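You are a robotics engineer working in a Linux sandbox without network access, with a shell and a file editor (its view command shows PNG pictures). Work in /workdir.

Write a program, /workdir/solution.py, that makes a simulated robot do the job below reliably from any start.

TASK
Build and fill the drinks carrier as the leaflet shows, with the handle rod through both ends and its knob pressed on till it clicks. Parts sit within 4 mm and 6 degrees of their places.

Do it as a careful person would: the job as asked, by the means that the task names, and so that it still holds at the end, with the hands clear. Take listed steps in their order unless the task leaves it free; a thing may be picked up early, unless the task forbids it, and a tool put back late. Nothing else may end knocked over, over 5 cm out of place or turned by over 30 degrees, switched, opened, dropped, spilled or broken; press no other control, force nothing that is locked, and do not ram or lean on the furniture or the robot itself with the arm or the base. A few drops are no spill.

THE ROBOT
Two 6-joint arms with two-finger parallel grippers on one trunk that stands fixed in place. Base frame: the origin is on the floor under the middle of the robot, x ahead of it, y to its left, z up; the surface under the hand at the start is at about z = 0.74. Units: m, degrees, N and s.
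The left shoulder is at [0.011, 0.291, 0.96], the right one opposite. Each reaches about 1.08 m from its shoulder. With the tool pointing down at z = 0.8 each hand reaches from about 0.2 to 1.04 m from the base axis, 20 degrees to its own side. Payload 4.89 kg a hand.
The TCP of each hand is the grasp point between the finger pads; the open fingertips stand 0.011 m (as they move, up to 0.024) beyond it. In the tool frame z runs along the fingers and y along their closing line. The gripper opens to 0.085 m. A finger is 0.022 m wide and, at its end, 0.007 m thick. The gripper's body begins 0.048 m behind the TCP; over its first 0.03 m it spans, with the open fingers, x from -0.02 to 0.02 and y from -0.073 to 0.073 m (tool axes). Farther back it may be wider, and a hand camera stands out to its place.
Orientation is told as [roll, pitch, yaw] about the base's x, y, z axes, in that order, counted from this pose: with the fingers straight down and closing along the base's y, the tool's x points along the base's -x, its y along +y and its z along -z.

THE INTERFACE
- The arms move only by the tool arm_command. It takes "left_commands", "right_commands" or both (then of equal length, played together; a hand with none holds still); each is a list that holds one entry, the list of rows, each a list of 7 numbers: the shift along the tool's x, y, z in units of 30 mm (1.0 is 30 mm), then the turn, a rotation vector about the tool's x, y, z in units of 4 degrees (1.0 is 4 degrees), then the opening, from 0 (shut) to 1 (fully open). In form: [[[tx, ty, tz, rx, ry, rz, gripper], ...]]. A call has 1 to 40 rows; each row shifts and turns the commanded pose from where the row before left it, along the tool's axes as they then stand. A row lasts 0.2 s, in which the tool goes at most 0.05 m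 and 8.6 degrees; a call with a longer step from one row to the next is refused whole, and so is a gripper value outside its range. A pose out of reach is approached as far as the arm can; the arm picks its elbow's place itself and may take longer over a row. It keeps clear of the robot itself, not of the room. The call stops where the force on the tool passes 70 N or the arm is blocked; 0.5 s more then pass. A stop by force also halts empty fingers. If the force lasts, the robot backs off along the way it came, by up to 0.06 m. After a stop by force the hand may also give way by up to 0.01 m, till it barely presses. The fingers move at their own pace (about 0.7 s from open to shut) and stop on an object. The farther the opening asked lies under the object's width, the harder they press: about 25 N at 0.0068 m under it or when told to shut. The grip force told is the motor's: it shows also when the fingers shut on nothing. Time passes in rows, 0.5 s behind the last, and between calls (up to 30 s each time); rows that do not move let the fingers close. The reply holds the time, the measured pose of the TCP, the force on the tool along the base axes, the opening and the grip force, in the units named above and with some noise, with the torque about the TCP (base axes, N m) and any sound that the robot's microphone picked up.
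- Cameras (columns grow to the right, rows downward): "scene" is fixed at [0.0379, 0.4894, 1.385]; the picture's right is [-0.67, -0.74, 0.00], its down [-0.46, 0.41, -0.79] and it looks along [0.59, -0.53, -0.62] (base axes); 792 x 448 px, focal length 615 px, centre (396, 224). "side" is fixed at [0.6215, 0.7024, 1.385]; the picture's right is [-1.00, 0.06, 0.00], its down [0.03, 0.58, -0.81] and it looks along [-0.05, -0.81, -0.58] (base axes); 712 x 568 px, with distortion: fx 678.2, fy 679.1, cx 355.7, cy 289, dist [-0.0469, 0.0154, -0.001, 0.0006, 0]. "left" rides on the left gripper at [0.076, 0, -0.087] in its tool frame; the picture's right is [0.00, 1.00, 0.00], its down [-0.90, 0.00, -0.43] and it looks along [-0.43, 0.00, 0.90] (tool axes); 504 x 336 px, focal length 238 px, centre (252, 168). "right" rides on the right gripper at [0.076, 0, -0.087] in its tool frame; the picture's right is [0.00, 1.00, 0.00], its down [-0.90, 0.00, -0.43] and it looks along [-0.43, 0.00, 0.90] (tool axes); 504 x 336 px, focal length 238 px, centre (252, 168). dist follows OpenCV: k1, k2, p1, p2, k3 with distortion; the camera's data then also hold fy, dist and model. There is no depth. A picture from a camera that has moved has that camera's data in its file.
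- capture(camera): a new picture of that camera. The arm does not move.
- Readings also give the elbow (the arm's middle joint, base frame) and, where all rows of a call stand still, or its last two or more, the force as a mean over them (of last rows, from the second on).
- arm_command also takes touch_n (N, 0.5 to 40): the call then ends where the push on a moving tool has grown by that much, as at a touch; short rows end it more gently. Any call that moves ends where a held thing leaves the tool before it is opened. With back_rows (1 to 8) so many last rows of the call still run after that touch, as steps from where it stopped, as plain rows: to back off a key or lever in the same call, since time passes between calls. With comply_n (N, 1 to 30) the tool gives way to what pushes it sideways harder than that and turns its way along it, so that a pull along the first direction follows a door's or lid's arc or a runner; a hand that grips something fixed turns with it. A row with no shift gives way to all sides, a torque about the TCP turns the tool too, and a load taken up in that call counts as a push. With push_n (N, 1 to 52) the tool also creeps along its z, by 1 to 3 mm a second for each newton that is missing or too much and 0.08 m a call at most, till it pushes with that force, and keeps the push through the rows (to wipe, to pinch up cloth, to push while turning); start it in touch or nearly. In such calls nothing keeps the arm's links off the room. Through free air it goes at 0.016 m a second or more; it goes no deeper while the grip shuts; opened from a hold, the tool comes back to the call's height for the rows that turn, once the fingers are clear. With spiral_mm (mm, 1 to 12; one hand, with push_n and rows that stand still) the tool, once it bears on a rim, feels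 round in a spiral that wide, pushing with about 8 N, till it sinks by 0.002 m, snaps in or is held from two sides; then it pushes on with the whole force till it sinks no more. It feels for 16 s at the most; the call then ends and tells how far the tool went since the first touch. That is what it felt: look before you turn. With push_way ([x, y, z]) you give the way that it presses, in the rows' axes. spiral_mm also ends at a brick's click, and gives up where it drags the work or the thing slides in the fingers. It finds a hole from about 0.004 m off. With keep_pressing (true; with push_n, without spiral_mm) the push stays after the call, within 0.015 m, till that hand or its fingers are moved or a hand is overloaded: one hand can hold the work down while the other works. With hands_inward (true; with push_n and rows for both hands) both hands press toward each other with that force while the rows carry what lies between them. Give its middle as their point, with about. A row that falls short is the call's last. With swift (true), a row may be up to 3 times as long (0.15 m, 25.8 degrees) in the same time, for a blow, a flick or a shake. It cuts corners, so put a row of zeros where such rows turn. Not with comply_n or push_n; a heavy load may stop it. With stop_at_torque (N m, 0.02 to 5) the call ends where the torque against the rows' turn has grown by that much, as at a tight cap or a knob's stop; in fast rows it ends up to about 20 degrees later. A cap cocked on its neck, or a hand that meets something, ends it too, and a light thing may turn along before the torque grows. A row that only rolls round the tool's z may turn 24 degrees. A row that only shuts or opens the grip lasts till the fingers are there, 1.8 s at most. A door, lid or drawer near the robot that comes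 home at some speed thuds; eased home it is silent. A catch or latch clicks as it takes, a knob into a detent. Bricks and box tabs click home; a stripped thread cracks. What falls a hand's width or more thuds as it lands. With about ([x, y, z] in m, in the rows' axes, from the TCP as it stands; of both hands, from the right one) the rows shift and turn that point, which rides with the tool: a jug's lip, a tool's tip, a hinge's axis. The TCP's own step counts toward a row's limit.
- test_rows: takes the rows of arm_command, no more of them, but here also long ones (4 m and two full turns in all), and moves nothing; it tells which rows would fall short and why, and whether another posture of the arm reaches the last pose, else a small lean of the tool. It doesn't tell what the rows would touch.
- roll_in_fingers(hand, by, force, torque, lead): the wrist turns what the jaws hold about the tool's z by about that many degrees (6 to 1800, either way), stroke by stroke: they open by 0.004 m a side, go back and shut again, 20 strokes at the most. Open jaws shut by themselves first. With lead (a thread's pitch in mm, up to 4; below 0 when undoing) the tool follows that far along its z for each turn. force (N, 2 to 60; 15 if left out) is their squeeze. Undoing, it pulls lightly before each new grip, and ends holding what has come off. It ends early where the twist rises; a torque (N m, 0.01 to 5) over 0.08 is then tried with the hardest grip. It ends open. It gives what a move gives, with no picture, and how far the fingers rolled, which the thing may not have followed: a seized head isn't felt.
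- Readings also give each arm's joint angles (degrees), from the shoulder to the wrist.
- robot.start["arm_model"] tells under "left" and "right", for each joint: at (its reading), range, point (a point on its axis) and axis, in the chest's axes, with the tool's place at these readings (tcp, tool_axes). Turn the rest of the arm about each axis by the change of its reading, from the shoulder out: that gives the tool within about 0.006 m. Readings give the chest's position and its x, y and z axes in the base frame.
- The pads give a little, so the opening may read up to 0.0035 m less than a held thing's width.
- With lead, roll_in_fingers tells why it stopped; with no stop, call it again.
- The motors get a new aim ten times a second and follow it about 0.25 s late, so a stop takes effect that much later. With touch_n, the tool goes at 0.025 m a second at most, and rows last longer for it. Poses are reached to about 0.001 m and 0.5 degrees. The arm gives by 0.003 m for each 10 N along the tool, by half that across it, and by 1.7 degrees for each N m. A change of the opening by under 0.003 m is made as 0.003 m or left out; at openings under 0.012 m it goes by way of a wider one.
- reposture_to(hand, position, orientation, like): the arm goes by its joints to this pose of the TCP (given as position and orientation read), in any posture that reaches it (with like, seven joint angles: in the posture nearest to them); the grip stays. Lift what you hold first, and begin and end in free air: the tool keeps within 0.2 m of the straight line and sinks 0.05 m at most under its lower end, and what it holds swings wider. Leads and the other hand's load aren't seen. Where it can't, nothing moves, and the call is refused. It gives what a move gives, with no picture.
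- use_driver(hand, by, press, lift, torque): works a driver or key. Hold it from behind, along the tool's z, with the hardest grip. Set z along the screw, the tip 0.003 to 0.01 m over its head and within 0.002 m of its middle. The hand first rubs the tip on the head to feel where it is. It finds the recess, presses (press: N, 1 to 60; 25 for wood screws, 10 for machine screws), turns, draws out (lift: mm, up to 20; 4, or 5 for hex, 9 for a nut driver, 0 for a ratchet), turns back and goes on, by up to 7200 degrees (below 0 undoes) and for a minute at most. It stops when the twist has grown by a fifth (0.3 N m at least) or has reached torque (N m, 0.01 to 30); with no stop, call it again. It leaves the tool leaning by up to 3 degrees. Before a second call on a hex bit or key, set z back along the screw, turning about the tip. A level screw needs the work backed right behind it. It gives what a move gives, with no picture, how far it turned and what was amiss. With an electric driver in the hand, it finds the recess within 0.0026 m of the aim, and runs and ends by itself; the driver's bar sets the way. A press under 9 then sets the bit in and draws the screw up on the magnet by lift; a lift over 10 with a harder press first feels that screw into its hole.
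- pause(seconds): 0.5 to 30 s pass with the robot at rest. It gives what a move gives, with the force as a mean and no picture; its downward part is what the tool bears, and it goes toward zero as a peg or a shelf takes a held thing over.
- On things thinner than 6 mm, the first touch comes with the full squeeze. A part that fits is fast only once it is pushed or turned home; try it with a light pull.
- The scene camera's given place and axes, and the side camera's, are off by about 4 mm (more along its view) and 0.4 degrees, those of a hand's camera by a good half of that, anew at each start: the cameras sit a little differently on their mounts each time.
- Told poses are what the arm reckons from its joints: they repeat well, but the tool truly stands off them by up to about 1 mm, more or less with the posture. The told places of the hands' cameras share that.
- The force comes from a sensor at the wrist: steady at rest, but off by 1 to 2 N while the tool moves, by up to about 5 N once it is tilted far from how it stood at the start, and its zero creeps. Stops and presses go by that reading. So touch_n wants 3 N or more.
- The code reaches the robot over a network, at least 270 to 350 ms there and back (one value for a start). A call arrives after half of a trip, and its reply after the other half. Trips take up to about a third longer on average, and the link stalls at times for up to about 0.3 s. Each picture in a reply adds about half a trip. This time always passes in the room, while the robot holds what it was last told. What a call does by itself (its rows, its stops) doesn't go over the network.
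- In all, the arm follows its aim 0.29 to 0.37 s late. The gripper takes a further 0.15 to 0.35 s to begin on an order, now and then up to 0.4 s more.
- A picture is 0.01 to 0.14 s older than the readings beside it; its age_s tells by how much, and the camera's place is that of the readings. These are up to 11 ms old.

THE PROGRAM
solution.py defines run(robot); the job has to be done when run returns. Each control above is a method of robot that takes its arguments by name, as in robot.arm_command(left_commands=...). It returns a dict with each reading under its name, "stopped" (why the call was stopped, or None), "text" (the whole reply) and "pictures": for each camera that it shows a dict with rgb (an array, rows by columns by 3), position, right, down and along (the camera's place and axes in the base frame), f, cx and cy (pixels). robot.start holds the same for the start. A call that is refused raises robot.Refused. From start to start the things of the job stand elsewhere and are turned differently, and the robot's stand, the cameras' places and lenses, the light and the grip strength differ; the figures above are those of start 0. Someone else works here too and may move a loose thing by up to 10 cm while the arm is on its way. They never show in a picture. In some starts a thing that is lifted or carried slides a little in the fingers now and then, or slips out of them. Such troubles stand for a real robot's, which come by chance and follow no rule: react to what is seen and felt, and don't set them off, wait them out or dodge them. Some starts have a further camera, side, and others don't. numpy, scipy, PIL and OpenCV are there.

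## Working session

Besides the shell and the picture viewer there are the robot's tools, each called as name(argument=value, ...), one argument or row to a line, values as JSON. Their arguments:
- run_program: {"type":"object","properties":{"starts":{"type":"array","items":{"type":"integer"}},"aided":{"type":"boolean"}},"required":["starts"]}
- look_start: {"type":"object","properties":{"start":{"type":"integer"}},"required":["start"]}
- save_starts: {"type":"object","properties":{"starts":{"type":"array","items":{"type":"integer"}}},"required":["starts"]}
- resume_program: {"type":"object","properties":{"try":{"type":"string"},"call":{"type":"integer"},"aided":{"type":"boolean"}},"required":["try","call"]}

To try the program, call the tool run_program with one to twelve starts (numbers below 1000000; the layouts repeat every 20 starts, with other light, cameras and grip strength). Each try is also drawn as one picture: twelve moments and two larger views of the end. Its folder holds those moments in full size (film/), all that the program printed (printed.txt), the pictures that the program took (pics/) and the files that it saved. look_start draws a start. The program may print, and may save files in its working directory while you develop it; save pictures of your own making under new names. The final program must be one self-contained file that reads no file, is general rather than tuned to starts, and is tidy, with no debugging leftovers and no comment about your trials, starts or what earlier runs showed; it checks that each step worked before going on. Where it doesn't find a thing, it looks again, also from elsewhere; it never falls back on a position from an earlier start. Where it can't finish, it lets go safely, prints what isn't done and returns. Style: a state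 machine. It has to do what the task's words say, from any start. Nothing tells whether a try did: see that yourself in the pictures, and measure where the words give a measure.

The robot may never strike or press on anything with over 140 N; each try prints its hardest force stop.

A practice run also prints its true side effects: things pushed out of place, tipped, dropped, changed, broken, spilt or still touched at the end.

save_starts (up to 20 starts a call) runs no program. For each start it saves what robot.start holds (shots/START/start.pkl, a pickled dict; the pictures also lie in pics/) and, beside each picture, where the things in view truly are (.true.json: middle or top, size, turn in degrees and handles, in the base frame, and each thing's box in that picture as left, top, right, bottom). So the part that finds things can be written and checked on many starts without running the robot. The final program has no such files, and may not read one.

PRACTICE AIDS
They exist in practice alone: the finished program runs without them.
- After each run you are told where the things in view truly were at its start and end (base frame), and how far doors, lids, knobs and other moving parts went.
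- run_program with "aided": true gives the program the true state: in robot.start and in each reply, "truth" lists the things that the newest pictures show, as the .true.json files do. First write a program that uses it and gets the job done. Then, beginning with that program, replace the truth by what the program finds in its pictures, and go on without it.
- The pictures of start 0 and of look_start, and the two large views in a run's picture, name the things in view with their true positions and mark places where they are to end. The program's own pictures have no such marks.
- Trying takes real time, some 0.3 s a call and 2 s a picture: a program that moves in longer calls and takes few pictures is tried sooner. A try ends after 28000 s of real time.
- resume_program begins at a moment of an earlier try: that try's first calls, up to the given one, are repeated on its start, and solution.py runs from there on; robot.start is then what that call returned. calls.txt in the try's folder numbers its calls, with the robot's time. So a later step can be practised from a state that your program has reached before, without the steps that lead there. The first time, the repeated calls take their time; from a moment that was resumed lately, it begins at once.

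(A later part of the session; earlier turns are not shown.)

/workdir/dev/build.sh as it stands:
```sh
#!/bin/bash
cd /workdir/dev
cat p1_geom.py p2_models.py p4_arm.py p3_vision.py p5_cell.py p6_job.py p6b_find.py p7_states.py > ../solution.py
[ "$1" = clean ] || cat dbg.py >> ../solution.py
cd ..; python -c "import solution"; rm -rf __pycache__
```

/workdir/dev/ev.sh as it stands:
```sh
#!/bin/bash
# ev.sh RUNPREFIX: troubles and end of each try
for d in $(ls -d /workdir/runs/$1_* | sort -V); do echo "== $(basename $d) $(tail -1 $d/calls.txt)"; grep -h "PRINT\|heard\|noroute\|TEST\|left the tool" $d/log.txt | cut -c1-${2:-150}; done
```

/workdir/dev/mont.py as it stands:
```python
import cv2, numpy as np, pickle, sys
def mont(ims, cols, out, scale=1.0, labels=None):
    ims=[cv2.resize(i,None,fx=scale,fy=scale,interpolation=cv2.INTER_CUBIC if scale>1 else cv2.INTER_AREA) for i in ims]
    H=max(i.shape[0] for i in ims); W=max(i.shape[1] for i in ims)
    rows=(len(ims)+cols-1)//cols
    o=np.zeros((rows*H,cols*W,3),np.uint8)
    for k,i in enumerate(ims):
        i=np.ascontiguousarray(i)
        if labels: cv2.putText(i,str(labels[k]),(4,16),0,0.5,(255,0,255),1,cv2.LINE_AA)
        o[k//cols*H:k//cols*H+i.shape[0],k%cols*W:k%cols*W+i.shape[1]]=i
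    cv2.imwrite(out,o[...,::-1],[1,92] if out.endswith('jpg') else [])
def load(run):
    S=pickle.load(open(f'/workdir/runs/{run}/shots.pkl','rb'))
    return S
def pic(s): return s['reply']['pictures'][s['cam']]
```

```bash
cd /workdir/runs; grep -h "feel\|^\[[0-9]* [0-9]*s\] [A-Z]\|look" 015_start2/log.txt | cut -c1-140 | sed -n 1,110p
```

```text
[0 0s] SURVEY   cpu 0
[8 10s] CALIBRATE   cpu 21
[34 80s] FETCH short divider  cpu 24
[37 86s] GRASP short divider  cpu 26
[46 106s] CARRY short divider right cpu 26
[47 111s] ALIGN short divider 0 cpu 27
[51 118s]   look [0.9 1.9 0.5] [-0.3  0.4 -0.1] joint [ 0.5  0.3 -0.6] [-0.1 -0.1 -0. ]
[55 131s] ALIGN short divider 1 cpu 28
[60 135s]   look [1.4 1.1 0.6] [ 0.3 -0.3 -0.1] joint [ 0.7 -0.  -0.6] [ 0.  -0.1  0. ]
[65 140s]   look [-0.7 -0.3 -0.8] [-0.2 -0.3 -0. ] joint [ 0.6  0.1 -0.5] [0. 0. 0.]
[68 146s] INSERT short divider  cpu 32
[69 153s] RELEASE short divider  cpu 32
[71 158s] VERIFY short divider  cpu 32
[75 166s] FETCH long divider  cpu 33
[78 172s] GRASP long divider  cpu 35
[87 193s] CARRY long divider left cpu 36
[89 203s] ALIGN long divider 0 cpu 37
[91 203s] TEST right hand would fall short: row 15 (row 15: the arm would meet the robot's body; short by 0.015 m and 2.0 degrees; no clear 
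[97 214s]   look [-0.4 -0.   0.7] [ 0.1 -0.2  0.4] joint [-0.1  0.5 -0. ] [ 0. -0.  0.]
[101 227s] ALIGN long divider 1 cpu 39
[106 232s]   look [-1.9 -0.7  0.6] [-0.2  0.5 -0.2] joint [ 0.   0.5 -0.2] [ 0.1 -0.   0. ]
[110 236s]   look [-0.2 -0.   0.1] [ 0.1 -0.1 -0.2] joint [-0.1  0.1 -0.3] [ 0. -0. -0.]
[112 242s] ALIGN long divider 2 cpu 43
[115 246s] INSERT long divider  cpu 43
[116 254s] RELEASE long divider  cpu 43
[118 259s] VERIFY long divider  cpu 43
[122 268s] FETCH zobo bottle  cpu 45
[125 275s] GRASP zobo bottle  cpu 49
[134 293s] CARRY zobo bottle left cpu 50
[135 298s] ALIGN zobo bottle 0 cpu 50
[137 298s]   look [-0.5 -0.1 -2.5] [0.3 0.1 0. ] joint [ 0.5  0.1 -0.3] [0.1 0.1 0. ]
[141 310s] ALIGN zobo bottle 1 cpu 51
[143 310s]   look [ 0.3 -2.  -0.2] [-0.3 -0.1  0.1] joint [ 0.4  0.1 -0.4] [ 0.1 -0.  -0. ]
[147 320s] ALIGN zobo bottle 2 cpu 52
[152 325s]   look [-0.2 -0.5  0.1] [-0.3  0.2  0.1] joint [-0.1 -0.3 -0.3] [ 0.   0.2 -0. ]
[155 331s] INSERT zobo bottle  cpu 55
[156 333s] RELEASE zobo bottle  cpu 55
[158 337s] VERIFY zobo bottle  cpu 55
[162 344s] FETCH zobo bottle  cpu 58
[165 352s] GRASP zobo bottle  cpu 61
[174 375s] CARRY zobo bottle left cpu 63
[176 389s] ALIGN zobo bottle 0 cpu 63
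[181 395s]   look [ 0.1 -1.  -0.4] [-0.   0.1 -0. ] joint [ 0.2 -0.5 -0.4] [-0.   0.2 -0. ]
[185 407s] ALIGN zobo bottle 1 cpu 66
[187 407s]   look [ 0.2  0.2 -1.1] [-0.  0. -0.] joint [ 0.2 -0.4 -0.3] [-0.   0.1  0. ]
[190 416s] ALIGN zobo bottle 2 cpu 67
[195 427s]   look [-1.   0.5 -0.5] [-0.   0.5 -0. ] joint [-0.2 -0.2 -0.9] [-0.   0.2  0. ]
[196 430s] INSERT zobo bottle  cpu 69
[197 432s] RELEASE zobo bottle  cpu 69
[199 436s] VERIFY zobo bottle  cpu 69
[205 450s] FETCH kunu bottle  cpu 73
[208 458s] GRASP kunu bottle  cpu 75
[217 478s] CARRY kunu bottle right cpu 76
[218 484s] ALIGN kunu bottle 0 cpu 76
[223 490s]   look [-0.1 -0.7  1.1] [-0.5 -0.3 -0.1] joint [-0.2 -0.8 -0.6] [-0.1  0.2 -0. ]
[227 502s] ALIGN kunu bottle 1 cpu 79
[229 502s]   look [ 0.4  0.9 -0.1] [ 0.1 -0.2 -0.1] joint [-0.5 -0.8 -0.3] [-0.2  0.1 -0. ]
[233 513s] ALIGN kunu bottle 2 cpu 80
[238 518s]   look [ 0.7 -0.4  0.3] [-0.3 -0.1 -0.1] joint [-0.2 -0.6 -0.2] [-0.   0.1 -0. ]
[241 524s] INSERT kunu bottle  cpu 82
[242 526s] RELEASE kunu bottle  cpu 82
[244 530s] VERIFY kunu bottle  cpu 82
[249 541s] FETCH kunu bottle  cpu 85
[252 547s] GRASP kunu bottle  cpu 88
[259 564s] CARRY kunu bottle right cpu 89
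[260 569s] ALIGN kunu bottle 0 cpu 89
[265 576s]   look [-0.1 -0.8  0.1] [-0.  -0.1 -0.3] joint [-0.1 -0.1 -0. ] [-0. -0.  0.]
[269 588s] ALIGN kunu bottle 1 cpu 91
[271 588s]   look [-0.2  0.2 -0.2] [-0.1 -0.2  0.2] joint [-0.1 -0.   0.2] [-0.1 -0.   0. ]
[275 598s] ALIGN kunu bottle 2 cpu 92
[280 605s]   look [ 0.7 -0.2  0.3] [-0.  -0.1  0.1] joint [-0.1 -0.7 -0.9] [-0.   0.2 -0. ]
[283 610s] INSERT kunu bottle  cpu 94
[284 613s] RELEASE kunu bottle  cpu 94
[286 617s] VERIFY kunu bottle  cpu 94
[290 624s] FETCH handle rod  cpu 97
[293 634s] GRASP handle rod  cpu 103
[302 660s] CARRY handle rod left cpu 108
[304 670s] ALIGN handle rod 0 cpu 108
[308 678s]   look [0.1 0.4 1.3] [0.3 4.7 0.2] joint [-0.1 -0.4  0.1] [-0.   0.1  0. ]
[316 690s]   look [-0.3 -1.  -0.5] [0.2 0.3 0.2] joint [-0.2 -0.5  0.1] [ 0.   0.1 -0. ]
[320 699s] ALIGN handle rod 1 cpu 112
[327 710s]   look [ 0.5 -0.2 -0.3] [-0.4 -0.2  0.3] joint [-0.  -0.2  0. ] [0. 0. 0.]
[331 722s] ALIGN handle rod 2 cpu 114
[336 734s]   look [-0.7 -0.6 -0.7] [ 0.   0.1 -0.3] joint [-0.1 -0.3 -0. ] [-0.1  0.  -0. ]
[340 742s] ALIGN handle rod 3 cpu 117
[345 754s]   look [ 0.7 -0.3 -0.4] [ 0.   0.2 -0.3] joint [-0.  -0.3  0.1] [ 0.  0. -0.]
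[353 770s]   look [ 0.1 -0.1 -0.4] [ 0.1 -0.1 -0.2] joint [-0.  -0.3  0.2] [0. 0. 0.]
[354 773s] INSERT handle rod  cpu 124
[355 775s] RELEASE handle rod  cpu 124
[357 779s] VERIFY handle rod  cpu 124
[362 793s] FETCH end knob  cpu 128
[365 801s] GRASP end knob  cpu 131
[373 823s] CARRY end knob right cpu 134
[375 831s] ALIGN end knob 0 cpu 134
[382 841s]   look [-1.6 -1.4  0.4] [-0.1 -1.8  0.1] joint [-0.1 -0.4  0. ] [-0. -0. -0.]
[390 852s]   look [-0.1  0.3 -0.2] [ 0.4  0.  -0.2] joint [ 0.  -0.2  0. ] [ 0.  0. -0.]
[393 858s] ALIGN end knob 1 cpu 138
[396 862s] BACK_ROD end knob  cpu 138
[403 883s] PRESS end knob  cpu 138
[418 907s] RELEASE end knob  cpu 138
[420 911s] VERIFY end knob  cpu 138
[424 918s] INSPECT end knob  cpu 141
[434 945s] FINISH kunu bottle  cpu 148
[436 957s] PRINT The carrier is built and filled.
```

```bash
cd /workdir/dev; ./build.sh; rm -f ../log.txt; cat fake.py | head -70
```

```text
# kinematic stand-in: runs the job's motion planning with perfect vision
import sys,time; sys.path.insert(0,'/workdir/dev')
from t_plan import *
class Fake:
    def __init__(s,j,start): s.j=j; s.start=start; s.rows=0; s.calls=0; s.worst=1
    def capture(s,camera): return {'pictures':{camera:None}}
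    def test_rows(s,**k): return {'text':'every row is in reach'}
    def arm_command(s,**k):
        out={'stopped':None,'text':'snap'}; s.calls+=1
        for a in s.j.arms:
            T=a.reading; gap=a.gap
            rows=k.get(a.name+'_commands')
            if rows:
                T=shifted(a.aim,-a.tool_offset); s.rows+=len(rows[0])
                for r in rows[0]:
                    assert np.linalg.norm(r[:3])*.03<=.05 and np.linalg.norm(r[3:6])*4<=8.6 and 0<=r[6]<=1,r
                    T=T@twist(np.array(r[:6])*([.03]*3+[ROW_TURN]*3)); gap=r[6]*.085
                    if not a.posture(T)[3]: print('   OUT OF REACH',a.name,sys._getframe(3).f_code.co_name)
                if gap==0:
                    p=s.j.part; near=p is not None and p.pose is not None and True
                    gap=a.gap if a.held else s.width(a,T) if near else 0
            out.update({a.name+'_position':T[:3,3],a.name+'_orientation':Rotation.from_matrix(T[:3,:3]@DOWN).as_euler('xyz',True),a.name+'_finger_gap':gap,a.name+'_ft_force':[0,0,0]})
        return out
    def width(s,a,T):
        p=s.j.part; q=apply(inverse(T)@p.pose,p.shape.skin); q=q[(np.abs(q[:,0])<.011)&(q[:,2]<.0225)&(q[:,2]>-.015)&(np.abs(q[:,1])<.045)]
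        fr=sys._getframe(4); w=fr.f_locals['grip'].width if fr.f_code.co_name=='take' else 0
        return w if len(q) else 0
def _snap(self,arm): return Sight(arm,{a:a.pose for a in self.arms})
Workcell.snap=_snap
import base; base.track=lambda g,*a,**k: Fit(g.pose,.9,100); base.fit=lambda gs,*a,**k: [Fit(g.pose,.9,100) for g in gs]
def play(s,prepare=None,first='calibrate',quiet=False):
    j=job_of(s); j.robot=Fake(j,j.robot.start); j.far_side=j.leaflet.pose[0,3]+.2; j.calibrated=True
    for a in j.arms: a.aim=a.reading=tool_pose((.45,.2*a.side,1.2),0,-5)
    if prepare: prepare(j)
    global View
    if first=='calibrate': first='choose'
    st=getattr(j,first); t0=time.process_time(); txt=''
    try:
        while st:
            n=st.__name__; st=st()
            if n=='grasp' and st!=j.drag: txt+=f' {j.part.name[:4]}:{j.arm.name[0]}'
            if n=='hand_over': txt+=f'>{j.arm.name[0]}'
            if st==j.drag:
                p=j.plan_drag(j.part); txt+=f' DRAG {p and (p[0].name,p[2])}'
                if not p: break
                j.part.pose=shifted(j.part.pose,p[2]); st=j.choose
            if n=='put_down': txt+=' PUTDOWN'; break
            if n=='release' and quiet: break
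    except Trouble as e: txt+=f' TROUBLE in {n} {j.part and j.part.name}: {e}'
    return j,f'{txt} rows {j.robot.rows} calls {j.robot.calls} cpu {time.process_time()-t0:.0f}'
if __name__=='__main__':
    for s in map(int,sys.argv[1:]): print(s,play(s)[1],flush=True)
def why(j,arm,goal):
    up=lambda t: shifted(t,Z*max(0,1.1-t[2,3])); stops=[arm.aim,up(arm.aim),up(goal),goal]
    print(arm.name,arm.aim[:3,3],goal[:3,3],np.degrees(arm.lean_and_yaw(goal)),'other',j.other(arm).pose[:3,3],[[(int(1000*j.spacing(arm,t)),int(1000*j.clearance(arm,t,arm.gap)),int(arm.posture(t)[1])) for t in [a]+arm.line(a,b,.08,50)] for a,b in zip(stops,stops[1:])])
```

run_program(
  starts=[100,103,106,109],
  aided=true,
)

```text
start 100: the program ran to its end; ended at 997 s after 424 calls; force stops 0; side effects: none; picture: runs/016_start100/film.png
truly, at the start (base frame, m): drinks carrier middle [0.595, -0.074, 0.824], turned 175.0 degrees; short divider middle [0.713, -0.336, 0.779], turned -90.0 degrees; long divider middle [0.7, 0.152, 0.779], turned -93.0 degrees; zobo bottle middle [0.601, 0.235, 0.81], turned 38.0 degrees; zobo bottle middle [0.577, 0.108, 0.81], turned -137.0 degrees; kunu bottle middle [0.585, -0.315, 0.81], turned 76.0 degrees; kunu bottle middle [0.56, -0.424, 0.81], turned 57.0 degrees; handle rod middle [0.489, 0.163, 0.771], turned -3.0 degrees; end knob middle [0.501, -0.306, 0.771], turned 0.0 degrees; handle board middle [0.591, 0.157, 0.754], turned -93.0 degrees; knob board middle [0.603, -0.336, 0.753], turned -90.0 degrees; carrier leaflet middle [0.913, 0.097, 0.873], turned -75.0 degrees
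truly, at the end (base frame, m): drinks carrier middle [0.595, -0.075, 0.824], turned 175.0 degrees; short divider middle [0.595, -0.075, 0.778], turned 85.0 degrees; long divider middle [0.594, -0.075, 0.778], turned -5.0 degrees; zobo bottle middle [0.636, -0.045, 0.809], turned 5.0 degrees; zobo bottle middle [0.554, -0.104, 0.809], turned -142.0 degrees; kunu bottle middle [0.63, -0.111, 0.809], turned 106.0 degrees; kunu bottle middle [0.562, -0.038, 0.809], turned 112.0 degrees; handle rod middle [0.592, -0.074, 0.889], turned 84.0 degrees; end knob middle [0.686, -0.083, 0.889], turned 84.0 degrees; knob board middle [0.603, -0.336, 0.753], turned -90.0 degrees
fetch: the end knob is not where it was
The carrier is built and filled.

start 103: the program ran to its end; ended at 1127 s after 480 calls; force stops 0; side effects: none; picture: runs/016_start103/film.png
truly, at the start (base frame, m): drinks carrier middle [0.565, 0.029, 0.824], turned 120.0 degrees; short divider middle [0.633, -0.246, 0.779], turned -93.0 degrees; long divider middle [0.616, 0.268, 0.779], turned -96.0 degrees; zobo bottle middle [0.552, 0.307, 0.81], turned -18.0 degrees; zobo bottle middle [0.511, 0.23, 0.81], turned -96.0 degrees; kunu bottle middle [0.506, -0.202, 0.81], turned 175.0 degrees; kunu bottle middle [0.53, -0.288, 0.81], turned -93.0 degrees; handle rod middle [0.406, 0.291, 0.771], turned -6.0 degrees; end knob middle [0.423, -0.204, 0.771], turned -3.0 degrees; handle board middle [0.506, 0.279, 0.754], turned -96.0 degrees; knob board middle [0.523, -0.239, 0.753], turned -93.0 degrees; carrier leaflet middle [0.833, 0.249, 0.873], turned -106.0 degrees
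truly, at the end (base frame, m): drinks carrier middle [0.564, 0.03, 0.824], turned 120.0 degrees; short divider middle [0.564, 0.031, 0.778], turned -150.0 degrees; long divider middle [0.564, 0.031, 0.778], turned 120.0 degrees; zobo bottle middle [0.612, 0.015, 0.809], turned -77.0 degrees; zobo bottle middle [0.516, 0.046, 0.809], turned -160.0 degrees; kunu bottle middle [0.554, -0.019, 0.809], turned 141.0 degrees; kunu bottle middle [0.574, 0.08, 0.809], turned -127.0 degrees; handle rod middle [0.563, 0.033, 0.889], turned 30.0 degrees; end knob middle [0.609, -0.049, 0.889], turned 30.0 degrees; handle board middle [0.506, 0.279, 0.754], turned -96.0 degrees
grasp: the short divider slipped out of the fingers
The carrier is built and filled.

start 106: the program ran to its end; ended at 994 s after 434 calls; force stops 0; side effects: none; picture: runs/016_start106/film.png
truly, at the start (base frame, m): drinks carrier middle [0.547, 0.016, 0.824], turned 113.0 degrees; short divider middle [0.595, -0.244, 0.779], turned -80.0 degrees; long divider middle [0.58, 0.277, 0.779], turned -88.0 degrees; zobo bottle middle [0.436, 0.353, 0.81], turned 111.0 degrees; zobo bottle middle [0.509, 0.251, 0.81], turned -141.0 degrees; kunu bottle middle [0.513, -0.214, 0.81], turned 16.0 degrees; kunu bottle middle [0.489, -0.331, 0.81], turned 10.0 degrees; handle rod middle [0.369, 0.269, 0.771], turned 2.0 degrees; end knob middle [0.381, -0.25, 0.771], turned 10.0 degrees; carrier leaflet middle [0.815, 0.185, 0.873], turned -81.0 degrees; handle board middle [0.47, 0.272, 0.754], turned -88.0 degrees; knob board middle [0.487, -0.262, 0.753], turned -80.0 degrees
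truly, at the end (base frame, m): drinks carrier middle [0.547, 0.015, 0.824], turned 113.0 degrees; short divider middle [0.546, 0.015, 0.778], turned 23.0 degrees; long divider middle [0.547, 0.015, 0.778], turned -67.0 degrees; zobo bottle middle [0.592, -0.006, 0.809], turned 43.0 degrees; zobo bottle middle [0.501, 0.038, 0.809], turned 155.0 degrees; kunu bottle middle [0.529, -0.032, 0.809], turned -22.0 degrees; kunu bottle middle [0.563, 0.063, 0.809], turned -27.0 degrees; handle rod middle [0.546, 0.017, 0.889], turned 23.0 degrees; end knob middle [0.582, -0.07, 0.889], turned 23.0 degrees; handle board middle [0.47, 0.272, 0.754], turned -88.0 degrees; knob board middle [0.487, -0.262, 0.753], turned -80.0 degrees
The carrier is built and filled.

start 109: the program ran to its end; ended at 1002 s after 442 calls; force stops 0; side effects: none; picture: runs/016_start109/film.png
truly, at the start (base frame, m): drinks carrier middle [0.53, -0.094, 0.824], turned 179.0 degrees; short divider middle [0.61, -0.334, 0.779], turned -84.0 degrees; long divider middle [0.565, 0.163, 0.779], turned -87.0 degrees; zobo bottle middle [0.497, 0.219, 0.81], turned 164.0 degrees; zobo bottle middle [0.483, 0.126, 0.81], turned 80.0 degrees; kunu bottle middle [0.506, -0.296, 0.81], turned -84.0 degrees; kunu bottle middle [0.52, -0.428, 0.81], turned 119.0 degrees; handle rod middle [0.354, 0.152, 0.771], turned 3.0 degrees; end knob middle [0.396, -0.325, 0.771], turned 6.0 degrees; carrier leaflet middle [0.841, 0.106, 0.873], turned -102.0 degrees; handle board middle [0.455, 0.157, 0.754], turned -87.0 degrees; knob board middle [0.5, -0.345, 0.753], turned -84.0 degrees
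truly, at the end (base frame, m): drinks carrier middle [0.53, -0.094, 0.824], turned 179.0 degrees; short divider middle [0.53, -0.094, 0.778], turned 89.0 degrees; long divider middle [0.53, -0.095, 0.778], turned -1.0 degrees; zobo bottle middle [0.493, -0.129, 0.809], turned 137.0 degrees; zobo bottle middle [0.569, -0.062, 0.809], turned 77.0 degrees; kunu bottle middle [0.568, -0.128, 0.809], turned -59.0 degrees; kunu bottle middle [0.494, -0.06, 0.809], turned 178.0 degrees; handle rod middle [0.528, -0.094, 0.889], turned 89.0 degrees; end knob middle [0.622, -0.096, 0.889], turned 89.0 degrees; knob board middle [0.5, -0.345, 0.753], turned -84.0 degrees
The carrier is built and filled.
```

```bash
cd /workdir/runs; ../dev/ev.sh 016; for d in 016_*; do grep -h "feel\|JAM\|measure" $d/log.txt | cut -c1-110 | awk '{$1="";$2="";printf "%s;", $0} END {print ""}' | sed 's/  */ /g' | cut -c1-2500; done
```

```text
== 016_start100 424 996.4 s arm_command
[357 844s] PRINT fetch: the end knob is not where it was
[411 964s]   move left {} F [-19.1, 2.7, 2.9] gap 0.0 heard: snap
[424 996s] PRINT The carrier is built and filled.
== 016_start103 480 1126.5 s arm_command
[46 111s]   move right {} F [0.1, 0.0, -0.5] gap 0.0 stopped in row 7 (right hand): the held thing left the tool
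[46 111s] PRINT grasp: the short divider slipped out of the fingers
[468 1099s]   move left {} F [-7.4, 10.2, 3.0] gap 0.0 heard: snap
[480 1126s] PRINT The carrier is built and filled.
== 016_start106 434 993.8 s arm_command
[422 963s]   move left {} F [-5.7, 13.6, 2.6] gap 0.0 heard: snap
[434 994s] PRINT The carrier is built and filled.
== 016_start109 442 1002.2 s arm_command
[429 971s]   move left {} F [-17.1, 1.9, 1.8] gap 0.0 heard: snap
[442 1002s] PRINT The carrier is built and filled.
 feel right off [ 0.4 0. -0.5] [-0.3 0.2 -0. ]; feel right off [ 0.3 -0.3 -0.8] [ 0.1 -0.1 0.2]; feel right off [ 1. -0. -6.1] [ 0.1 -0. -0.1] stopped; measure short divider 1.2; feel left off [-0.2 0.2 -0.1] [-0.2 -0.2 0.1]; feel left off [ 0.8 0.8 -0.8] [ 0. -0. 0.4]; feel left off [-0.7 -1.1 0.6] [ 0.1 0.1 -0.1]; feel left off [ 2.7 0.1 -7. ] [ 0.1 0.1 -0.1] stopped; measure long divider 1.1; feel left off [0. 0.1 0. ] [ 0. 0. -0.]; feel left off [ 0.4 -0.1 0.1] [-0.1 0.1 -0.3]; feel left off [-0.1 0.2 -0.2] [0.1 0.2 0.2]; feel left off [ 0.4 -0.3 -6.9] [-0.2 -0.3 -0.2] stopped; measure zobo bottle 1.2; feel left off [ 0.3 -0.2 0.1] [-0. 0.2 0.1]; feel left off [ 0.6 -0.2 -0.2] [ 0. 0.1 -0.2]; feel left off [-0.7 -0.2 -0.3] [ 0.1 0. -0.1]; feel left off [-0.1 0.4 -6.3] [ 0. -0.1 0. ] stopped; measure zobo bottle 1.6; feel right off [0.4 0.1 0.5] [ 0.1 -0.1 0.1]; feel right off [-0.2 0.3 0.4] [-0.2 -0.2 -0.2]; feel right off [-0.3 -0.6 0.1] [ 0.1 0.3 -0.1]; feel right off [-0.7 0.1 -7.5] [-0.2 0. -0.1] stopped; measure kunu bottle 1.9; feel right off [-0.3 -0.3 0.3] [-0. -0.3 -0. ]; feel right off [-0.5 0.3 0.7] [-0.2 0.2 -0.2]; feel right off [-0.5 -0.2 0.2] [-0.2 -0.1 0.3]; feel right off [ 0.5 -0.3 -6.4] [ 0.2 -0.1 -0.2] stopped; measure kunu bottle 1.7; measure zobo bottle 2.1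; measure zobo bottle 2.1; measure kunu bottle 2.1; measure kunu bottle 1.6; feel left off [ 0.2 0.6 -0.3] [0. 0. 0.2]; feel left off [-0.4 -0.2 -0.2] [-0.1 0.1 -0.1]; feel left off [ 1.2 0.7 -0.8] [ 0.2 -0.1 -0.2]; feel left off [ 0.4 -0.5 -0.6] [0.1 0. 0.1]; feel left off [ 0. -0.1 0. ] [ 0.1 -0.1 0. ]; measure handle rod 1.4; feel right off [-0.3 0.1 0.3] [-0.1 0. -0.3]; feel right off [-0.4 -0.8 -0.2] [0.1 0.2 0.2]; feel left off [-0.2 -0. 0.3] [-0.2 0.2 -0.3]; feel right off [ 0.9 0. -0.1] [-0.3 -0.1 -0.3] stopped; measure end knob 0.5;
 feel right off [ 0. -0.4 -0.4] [-0.4 0.1 -0.1]; feel right off [-0.2 0. 0.1] [-0.2 -0.1 0.1]; feel right off [-1.8 0.1 -2.1] [-0.3 0.1 0.3]; feel right off [-0.9 -0.1 -6. ] [ 0.1 0.1 -0. ] stopped; measure short divider 0.9; feel left off [ 0.2 0.3 -0.5] [ 0.3 -0.1 -0.2]; feel left off [-0.8 0.1 -1.2] [-0.1 -0.3 0.1]; feel left off [ 0. -0. -0.1] [ 0.3 -0.2 -0.1]; feel left off [ 2.5 0. -6.2] [ 0.3 -0.1 -0.1] stopped; measure long divider 1.8; feel left off [-0.7 1.2 -0.2] [ 0. 0.1 -0.2]; feel left off [-0.3 -0.5 0.4] [0.2 0.1 0.1]; feel left off [ 0.1 -0.2 0.3] [-0.2 -0.1 -0.2]; feel left off [-0.1 -0.1 -6.2] [-0.1 0.1 0.3] stopped; measure zobo bottle 0.5; feel left off [-1. -0.1 0.5] [-0.3 0.2 -0. ]; feel left off [ 0.1 -0.2 0.2] [ 0.2 0.2 -0.2]; feel left off [ 0.5 -0.3 0.1] [0.2 0.3 0.1]; feel left off [ 0.4 -0.3 -6.6] [ 0.1 0.1 -0.2] stopped; measure zobo bottle 1.0; feel right off [ 0.2 0.3 -0.3] [-0.2 -0.3 0.3]; feel right off [ 0.1 0.4 -0. ] [-0.1 -0.1 -0.1]; feel right off [-0.4 0.5 0.4] [-0. -0.2 -0.1]; feel right off [-0.2 -0.1 -6.9] [-0. -0.2 -0. ] stopped; measure kunu bottle 0.7; feel right off [-0.4 -0.2 0.1] [-0.2 -0.2 0. ]; feel right off [ 0.1 0.1 -0.3] [-0.2 0.2 0. ]; feel right off [-0.3 -0.2 -0.6] [-0.3 0.1 -0.5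]; feel right off [ 0.7 0. -6.8] [ 0.3 0.1 -0.1] stopped; measure kunu bottle 2.2; measure zobo bottle 0.7; measure zobo bottle 0.9; measure kunu bottle 0.7; measure kunu bottle 2.2; feel left off [-0.2 0.1 -0.5] [-0.4 -0.1 -0. ]; feel left off [ 0.4 0.3 -0.3] [ 0.1 -0.1 0.2]; feel left off [ 0.8 0.1 -0.2] [-0.2 -0.1 -0.2]; feel left off [ 0. -1. -0.1] [-0.1 -0.2 -0.2]; feel left off [ 0.6 -0.5 -0.4] [ 0.3 0.3 -0.1]; measure handle rod 1.1; feel right off [-0.3 -0.2 -0.4] [ 0.4 -0. -0.2]; feel right off [-0.1 -0.7 -0.8] [-0.4 0.1 0.1]; feel left off [4.5 0.3 0.6] [-0.2 0.1 0.1] stopped; feel right off [ 3.1 -0. -0.6] [ 0.1 -0.1 0.1] stopped; measure end knob 1.2;
 feel right off [ 0.7 -0. -0.1] [-0. -0.1 -0. ]; feel right off [-0.7 0.9 -1.1] [-0.2 -0.3 -0. ]; feel right off [ 0.6 -0.6 -6.3] [-0.2 -0.1 -0. ] stopped; measure short divider 0.5; feel left off [ 0.3 -0.2 -0.4] [-0.1 0.4 -0.1]; feel left off [ 0.7 0.1 -1. ] [ 0.2 0.3 -0.1]; feel left off [ 0. -0.4 -0.7] [-0.2 0. -0.5]; feel left off [ 1.9 0.1 -6.5] [-0. -0.1 0.1] stopped; measure long divider 0.6; feel left off [-0.1 -0.1 0. ] [ 0.1 0.5 -0. ]; feel left off [ 0.1 -0.1 0.3] [ 0.2 -0.2 -0.2]; feel left off [-0.4 0.5 -0.4] [-0.2 -0.2 -0.2]; feel left off [ 0.4 0. -6.9] [ 0.1 -0.2 -0. ] stopped; measure zobo bottle 2.3; feel left off [-0.2 -0.2 -0.4] [-0.1 -0.2 0.1]; feel left off [ 0. 0.5 -0.3] [-0.2 -0.2 0.1]; feel left off [0.1 0.3 0.2] [ 0.5 -0.1 -0. ]; feel left off [ 0.4 0.2 -6.8] [ 0.2 -0.3 0.2] stopped; measure zobo bottle 0.6; feel right off [ 0. 0.2 -0.1] [ 0.1 -0.1 -0. ]; feel right off [-0.4 -0.4 0.3] [ 0.1 -0. -0.2]; feel right off [ 0.3 0.2 -0.3] [ 0.1 -0.2 -0.3]; feel right off [ 0.9 -0.3 -7.5] [ 0.1 0.3 -0.3] stopped; measure kunu bottle 1.4; feel right off [-0.1 0.3 0.3] [0.1 0.1 0. ]; feel right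 off [-0.4 0.7 0. ] [-0.2 0.2 -0.1]; feel right off [ 0.3 -0.4 -0.7] [ 0.3 -0.2 -0.1]; feel right off [ 0.2 -0. -6.6] [ 0.2 0. -0.1] stopped; measure kunu bottle 1.2; measure zobo bottle 2.1; measure zobo bottle 0.6; measure kunu bottle 1.0; measure kunu bottle 0.9; feel left off [-0.4 -0.1 -0.2] [ 0.1 -0.2 -0.1]; feel left off [-0.1 -0.1 0.4] [ 0.2 -0.1 0. ]; feel left off [0.8 0.1 0.8] [ 0.2 -0.3 0.1]; feel left off [ 0.3 0.4 -0.1] [ 0.1 -0.3 -0.3]; feel left off [-0.1 -0.2 -0.3] [ 0.4 -0. 0.3]; measure handle rod 0.7; feel right off [-0.2 -0.2 0.3] [0.1 0.1 0.2]; feel right off [ 0.3 -0.1 -0.6] [-0.1 -0. 0.1]; feel left off [0.1 0.3 0. ] [-0.1 0.1 0.1]; feel right off [ 0.8 0.4 -0.2] [0.1 0.4 0.1]; measure end knob 0.5;
 feel right off [0.4 0.8 0.1] [-0.4 -0.1 0.3]; feel right off [-0.4 0.2 -2. ] [-0.1 -0.1 -0.1]; feel right off [-0.3 0.4 -6.8] [-0.1 0.2 -0.1] stopped; measure short divider 0.9; feel left off [ 0.1 0. -1.1] [ 0. 0.4 -0. ]; feel left off [-0.1 -0.1 0.3] [-0.1 -0.1 -0.2]; feel left off [0.1 0.6 0.4] [-0.3 -0.3 -0.2]; feel left off [ 2.3 -0.7 -5.8] [ 0. -0.4 0.4] stopped; measure long divider 0.9; feel left off [-0.5 0.3 0.3] [-0.2 -0. 0.3]; feel left off [ 0.4 0.5 -0.4] [-0.2 0.1 0.1]; feel left off [ 0.4 -0.7 0.1] [-0.2 -0.2 -0.4]; feel left off [-0.4 -0.3 -5.8] [ 0. -0.1 0.1] stopped; measure zobo bottle 0.6; feel left off [ 0.2 -0.1 -1. ] [-0.3 0. -0.2]; feel left off [ 1. -0.1 0.5] [-0.1 -0. 0.1]; feel left off [-0.2 0.4 -0.2] [0.2 0.3 0.1]; feel left off [-0.3 -0.5 -6. ] [ 0.1 -0.2 -0.4] stopped; measure zobo bottle 1.5; feel right off [-0.2 0.4 -0.4] [ 0.5 -0.2 -0.2]; feel right off [-0.4 -0.4 0.6] [-0.2 -0.3 -0.2]; feel right off [-0.2 -0.5 0. ] [-0.2 -0.2 0.2]; feel right off [-0.8 -0.4 -6.5] [-0.2 -0.2 -0.2] stopped; measure kunu bottle 1.3; feel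 right off [0.7 0.3 0.3] [ 0.2 0.4 -0.1]; feel right off [-0.4 0.3 0.5] [ 0.3 -0.1 0.1]; feel right off [ 0.1 -0.4 -0.6] [ 0.1 -0.1 0.1]; feel right off [ 0. 0.2 -6.8] [ 0.5 -0.1 -0.3] stopped; measure kunu bottle 1.1; measure zobo bottle 1.4; measure zobo bottle 1.5; measure kunu bottle 1.8; measure kunu bottle 1.6; feel left off [-0. 0.1 -0.4] [ 0.2 -0.2 -0. ]; feel left off [ 0.4 -0. -0.3] [ 0.3 -0.3 -0.1]; feel left off [ 1.5 0. -2.1] [-0.1 0.1 -0. ]; feel left off [-0.9 0. -0.1] [ 0.2 0.3 -0. ]; feel left off [ 0.1 -0.2 0.7] [ 0.2 -0. -0.3]; measure handle rod 1.5; feel right off [ 0.3 0.8 -0.7] [ 0. 0.2 -0.2]; feel right off [ 0.6 0.6 -0.2] [ 0. -0.1 -0.2]; feel left off [-0.3 -0.1 -0.4] [0.3 0.1 0.2]; feel right off [ 1.7 -0.1 -0.3] [ 0. -0. -0.1] stopped; measure end knob 0.6;
```

```bash
cd /workdir/runs; grep -n -B12 -A28 "PRINT fetch" 016_start100/log.txt | cut -c1-190
```

```text
267-[345 807s] INSERT handle rod  cpu 134
268-[346 810s]       truth handle rod [0.592, -0.074, 0.89] yaw 85.0 tilt 90
269-[346 810s]   feel left off [ 0.  -0.1  0. ] [ 0.1 -0.1  0. ] 
270-[346 810s] RELEASE handle rod  cpu 134
271-[348 814s] VERIFY handle rod  cpu 134
272-[354 831s]   fit#79 carrier v[84, 85] 0.85/516 moved [ 0.2  0.1 -0.2] [0.  0.  0.2] err [0.4 0.3 0.3] tilt 0.0/0
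273-[354 831s]   fit#80 handle rod v[84, 85] 0.71/234 moved [-1.   0.7 -0.2] [-0.  -0.2  0.2] err [0.3 0.2 1.1] tilt 89.8/90
274-[354 831s]   measure handle rod 1.4
275-[354 831s] FETCH end knob  cpu 138
276-[354 831s]   plan right grasp [-19.    0.  -12.5] [ 0.  -0.   0.  90.3] room 3.1
277-[357 844s]   fit#81 end knob v[86] 0.42/96 moved [-2.9  0.6  0.2] [-0.  0. 13.] err [2.  2.  0.2] tilt 90.0/90
278-[357 844s]   fit#82 end knob v[86] 0.43/97 moved [-0.   1.   0.2] [-0.  -0.1 13. ] err [4.9 2.4 0.2] tilt 90.0/90
279:[357 844s] PRINT fetch: the end knob is not where it was
280-[357 844s] RECOVER end knob  cpu 145
281-[358 847s] SURVEY end knob  cpu 145
282-[366 862s]   fit#83 end knob v[87, 88, 89, 90] 0.60/389 moved [-2.7 -2.2  0. ] [0. 0. 2.] err [ 2.2 -0.8  0. ] tilt 90.0/90
283-[366 862s] FETCH end knob  cpu 147
284-[366 862s]   plan right grasp [-19.    0.  -12.5] [ 0.  -0.   0.  92.3] room 3.1
285-[369 872s]   fit#84 end knob v[91] 0.55/60 moved [-1.3 -0.5  0. ] [-0.  -0.  -1.6] err [ 0.9 -1.2  0. ] tilt 90.0/90
286-[369 872s]   fit#85 end knob v[91] 0.56/60 moved [-0. -0.  0.] [-0.  -0.  -0.2] err [ 0.9 -1.2  0. ] tilt 90.0/90
287-[369 872s] GRASP end knob  cpu 152
288-[369 872s]   plan right grasp [-19.    0.  -12.5] [ 0.  -0.   0.  90.5] room 3.1
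289-[372 885s]   fit#86 end knob v[92, 91] 0.66/121 moved [-0.3 -0.2 -0. ] [-0.  -0.   0.3] err [ 0.6 -1.4 -0. ] tilt 90.0/90
290-[376 894s]   feel right off [-0.3  0.1  0.3] [-0.1  0.  -0.3] 
291-[378 898s]       truth end knob [0.501, -0.306, 0.812] yaw 0.0 tilt 90
292-[378 898s] CARRY end knob right cpu 156
293-[379 905s]       truth end knob [0.712, -0.083, 0.89] yaw 83.0 tilt 90
294-[379 905s] ALIGN end knob 0 cpu 156
295-[384 912s]   fit#87 carrier v[93, 94, 95] 0.82/707 moved [ 0.1 -0.9 -0.2] [-0.   0.  -0.1] err [ 0.4 -0.6  0.4] tilt 0.0/0
296-[384 912s]   fit#88 end knob v[93, 94, 95] 0.69/142 moved [ 0.2  0.1 -0.9] [-0.   1.4  0. ] err [ 0.8 -0.3  0.9] tilt 91.5/90
297-[384 912s]   look [-1.2 -2.1  1.3] [-0.2  1.8  0.2] joint [-0.3  0.2  0. ] [ 0.   0.2 -0. ]
298-[385 915s]       truth end knob [0.714, -0.086, 0.888] yaw 92.0 tilt 91
299-[389 918s]   fit#89 carrier v[96, 97] 0.79/329 moved [-0.   0.2 -0.2] [0. 0. 0.] err [ 0.4 -0.5  0.4] tilt 0.0/0
300-[389 918s]   fit#90 end knob v[96, 97] 0.78/88 moved [-0.8  0.1  0.2] [-0.   1.4 -0. ] err [ 0.5 -0.5  0.4] tilt 91.0/92
301-[389 918s]   look [-0.1  0.   0.3] [0.3 0.6 0. ] joint [-0.5  0.1 -0.1] [ 0.  -0.5  0. ]
302-[391 923s]       truth end knob [0.714, -0.086, 0.888] yaw 99.0 tilt 93
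303-[393 926s]       truth end knob [0.692, -0.083, 0.889] yaw 96.0 tilt 92
304-[393 926s]   feel right off [-0.4 -0.8 -0.2] [0.1 0.2 0.2] 
305-[393 926s] ALIGN end knob 1 cpu 159
306-[396 931s] BACK_ROD end knob  cpu 159
307-[402 948s]   feel left off [-0.2 -0.   0.3] [-0.2  0.2 -0.3] 
```

```bash
cd /workdir/dev; python off.py 016_start100 81 84 86; cat off.py; grep -n -A32 "PRINT grasp" ../runs/016_start103/log.txt | cut -c1-170
```

```text
import sys,time,json,glob,copy,os; sys.path.insert(0,'/workdir/dev')
for _f in ('p1_geom','p2_models','p4_arm','p3_vision','p5_cell','p6_job','p6b_find','p7_states'): exec(compile(open(f'/workdir/dev/{_f}.py').read(),_f,'exec'))
from mont import *
np.set_printoptions(precision=2,suppress=True,linewidth=200)
class R: pass
_J={}
def job(run):
    if run not in _J:
        r=R(); r.start=pickle.load(open(f'/workdir/runs/{run}/start.pkl','rb')); _J[run]=Job(r)
    return _J[run]
def mkview(j,d):
    arms={a.name:copy.copy(a) for a in j.arms}
    for n,(t,g) in d['tools'].items(): arms[n].reading=t; arms[n].tool_offset=np.zeros(3); arms[n].camera_offset=np.zeros(3); arms[n].gap=g
    a=arms[d['arm']]; a.mount=d['mount']; T=d['told']
    return View(dict(rgb=cv2.imdecode(d['rgb'],1),position=T[:3,3],right=T[:3,0],down=T[:3,1],along=T[:3,2]),a,list(arms.values()))
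def view(run,n): return mkview(job(run),pickle.load(open(f'/workdir/runs/{run}/v{n:03d}.pkl','rb')))
def case(run,k):
    j=job(run); d=pickle.load(open(f'/workdir/runs/{run}/f{k:03d}.pkl','rb'))
    B=[copy.copy(b) for b in j.bodies]
    for b,p in zip(B,d['poses']): b.pose=p
    d['body']=B[d['i']]; d['others']=[b for b in B if b is not d['body'] and b.pose is not None]; d['V']=[view(run,v) for v in d['views']]; d['B']=B; d['G']=Guess(d['body'],*d['guess'])
    return d
def cases(pattern,name=''):
    for f in sorted(glob.glob(f'/workdir/runs/{pattern}/f*.pkl')):
        run,k=f.split('/')[-2],int(f[-7:-4])
        if name in job(run).bodies[pickle.load(open(f,'rb'))['i']].name: yield run,k,case(run,k)
def overlay(v,body,at,others,size=420,dots=True):
    c=v.project(apply(at,body.shape.vertices)); lo,hi=c.min(0),c.max(0); m=np.clip((lo+hi)/2,0,v.arm.size); half=np.clip((hi-lo).max()/2+14,30,170); s=size/2/half
    M=np.array([[s,0,size/2-s*m[0]],[0,s,size/2-s*m[1]]])
    im=cv2.warpAffine((255*(v.rgb/255.)**.7).astype(np.uint8),M,(size,size),flags=cv2.INTER_CUBIC)
    P,uv,n=v.edges_of(body,at,others)
    if len(P) and dots:
        off,w=v.match(uv,n,1.5)
        for p,ww,o in zip(uv,w,off): cv2.circle(im,tuple(np.round((M@[*p,1])*16).astype(int).tolist()),18,(0,60,255) if ww>.2 and abs(o)<1 else (255,0,255),-1,cv2.LINE_AA,4)
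    return im
if __name__=='__main__':
    ims=[];L=[]; run=None
    for a in sys.argv[1:]:
        if 'start' in a: run=a; continue
        raw=a.endswith('r'); d=case(run,int(a.rstrip('r')))
        for v in d['V']:
            ims.append(overlay(v,d["body"],d['found'],d['others'],dots=not raw)); L.append(a)
    mont(ims,4 if len(ims)>6 else min(3,len(ims)) if len(ims)!=4 else 2,'/workdir/tmp/a.jpg',1.0 if len(ims)<7 else .9,L)
14:[46 111s] PRINT grasp: the short divider slipped out of the fingers
15-[46 111s] RECOVER short divider  cpu 28
16-[47 114s] SURVEY short divider  cpu 28
17-[56 130s]   fit#2 handle rod v[2, 3, 4, 5] 0.60/550 moved [ 1.1 -0.4  0.1] [ 0.  -0.  -0.2] err [-0.3 -0.3  0.1] tilt 90.0/90
18-[56 130s] SEEK short divider  cpu 31
19-[65 154s]   cand#3 short divider v[2, 3, 4, 5, 6, 7, 8] 0.77/1127 moved [ 0. -0. -0.] [0. 0. 0.] err [2.4 0.4 0.8] tilt 2.3/0
20-[71 181s]   cand#4 short divider v[9, 10, 6, 7, 8] 0.82/728 moved [ 0. -0.  0.] [0. 0. 0.] err [ 1.3 -0.  -0.4] tilt 0.0/0
21-[71 181s] FETCH short divider  cpu 61
22-[71 181s]   plan right grasp [ 0.  0. 20.] [-0.  -0.   0.  87.1] room 13.9
23-[77 202s]   fit#5 short divider v[11, 12] 0.85/298 moved [ 0.5  0.1 -0.1] [-0.1 -0.  -0. ] err [ 1.8  0.  -0.6] tilt 0.1/0
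24-[77 202s] GRASP short divider  cpu 64
25-[77 202s]   plan right grasp [ 0.  0. 20.] [-0.1 -0.1  0.  87.1] room 13.7
26-[80 211s]   fit#6 short divider v[13, 11, 12] 0.86/446 moved [-0.9  0.3  0.3] [-0.  0. -0.] err [ 0.9  0.3 -0.2] tilt 0.2/0
27-[82 217s]   feel right off [-0.2  0.   0.1] [-0.2 -0.1  0.1] 
28-[84 221s]       truth short divider [0.632, -0.245, 0.819] yaw -93.0 tilt 0
29-[84 221s] CARRY short divider right cpu 65
30-[85 226s]       truth short divider [0.564, 0.029, 0.963] yaw -150.0 tilt 0
31-[85 226s] ALIGN short divider 0 cpu 65
32-[90 232s]   fit#7 carrier v[14, 15, 16] 0.85/1286 moved [0.1 0.2 0.1] [-0.1  0.1  0. ] err [0.4 0.8 0.7] tilt 0.1/0
33-[90 232s]   fit#8 short divider v[14, 15, 16] 0.71/319 moved [-0.3 -0.1 -1.4] [ 0.  -0.6  0.1] err [0.9 0.7 0.7] tilt 0.6/0
34-[90 232s]   look [-0.4  0.1  0.5] [-0.1 -0.8  0.1] joint [-0.2 -0.1 -0.2] [ 0.  -0.3 -0. ]
35-[95 250s]       truth short divider [0.566, 0.03, 0.834] yaw -151.0 tilt 1
36-[95 250s]   feel right off [-1.8  0.1 -2.1] [-0.3  0.1  0.3] 
37-[95 250s] ALIGN short divider 1 cpu 68
38-[100 256s]   fit#9 carrier v[17, 18, 19] 0.82/814 moved [-0.   0.2 -0.1] [-0.   0.1 -0. ] err [0.2 0.8 0.5] tilt 0.1/0
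39-[100 256s]   fit#10 short divider v[17, 18, 19] 0.71/219 moved [-0.1 -0.   0.2] [ 0.   0.4 -0. ] err [1.  0.9 1.3] tilt 0.8/1
40-[100 256s]   look [2.  0.1 1.4] [ 0.2  0.7 -0.2] joint [-0.2 -0.  -0.9] [-0.1 -0.   0. ]
41-[102 261s]       truth short divider [0.564, 0.03, 0.833] yaw -151.0 tilt 0
42-[103 262s]       truth short divider [0.565, 0.028, 0.833] yaw -150.0 tilt 0
43-[105 262s]   fit#11 carrier v[20, 21] 0.86/584 moved [-0.1 -0.2 -0.2] [-0.   0.1  0. ] err [0.  0.7 0.4] tilt 0.1/0
44-[105 262s]   fit#12 short divider v[20, 21] 0.76/168 moved [ 0.3 -0.1  0.6] [-0.  -0.4 -0. ] err [ 1.   1.2 -0. ] tilt 0.5/0
45-[105 262s]   look [ 0.5 -0.8 -0.6] [-0.2 -0.4  0.3] joint [-0.2 -0.1 -0.6] [0. 0. 0.]
46-[110 268s]   fit#13 carrier v[22, 23] 0.86/584 moved [ 0.3  0.5 -0. ] [-0.   0.1  0. ] err [0.2 1.1 0.5] tilt 0.1/0
```

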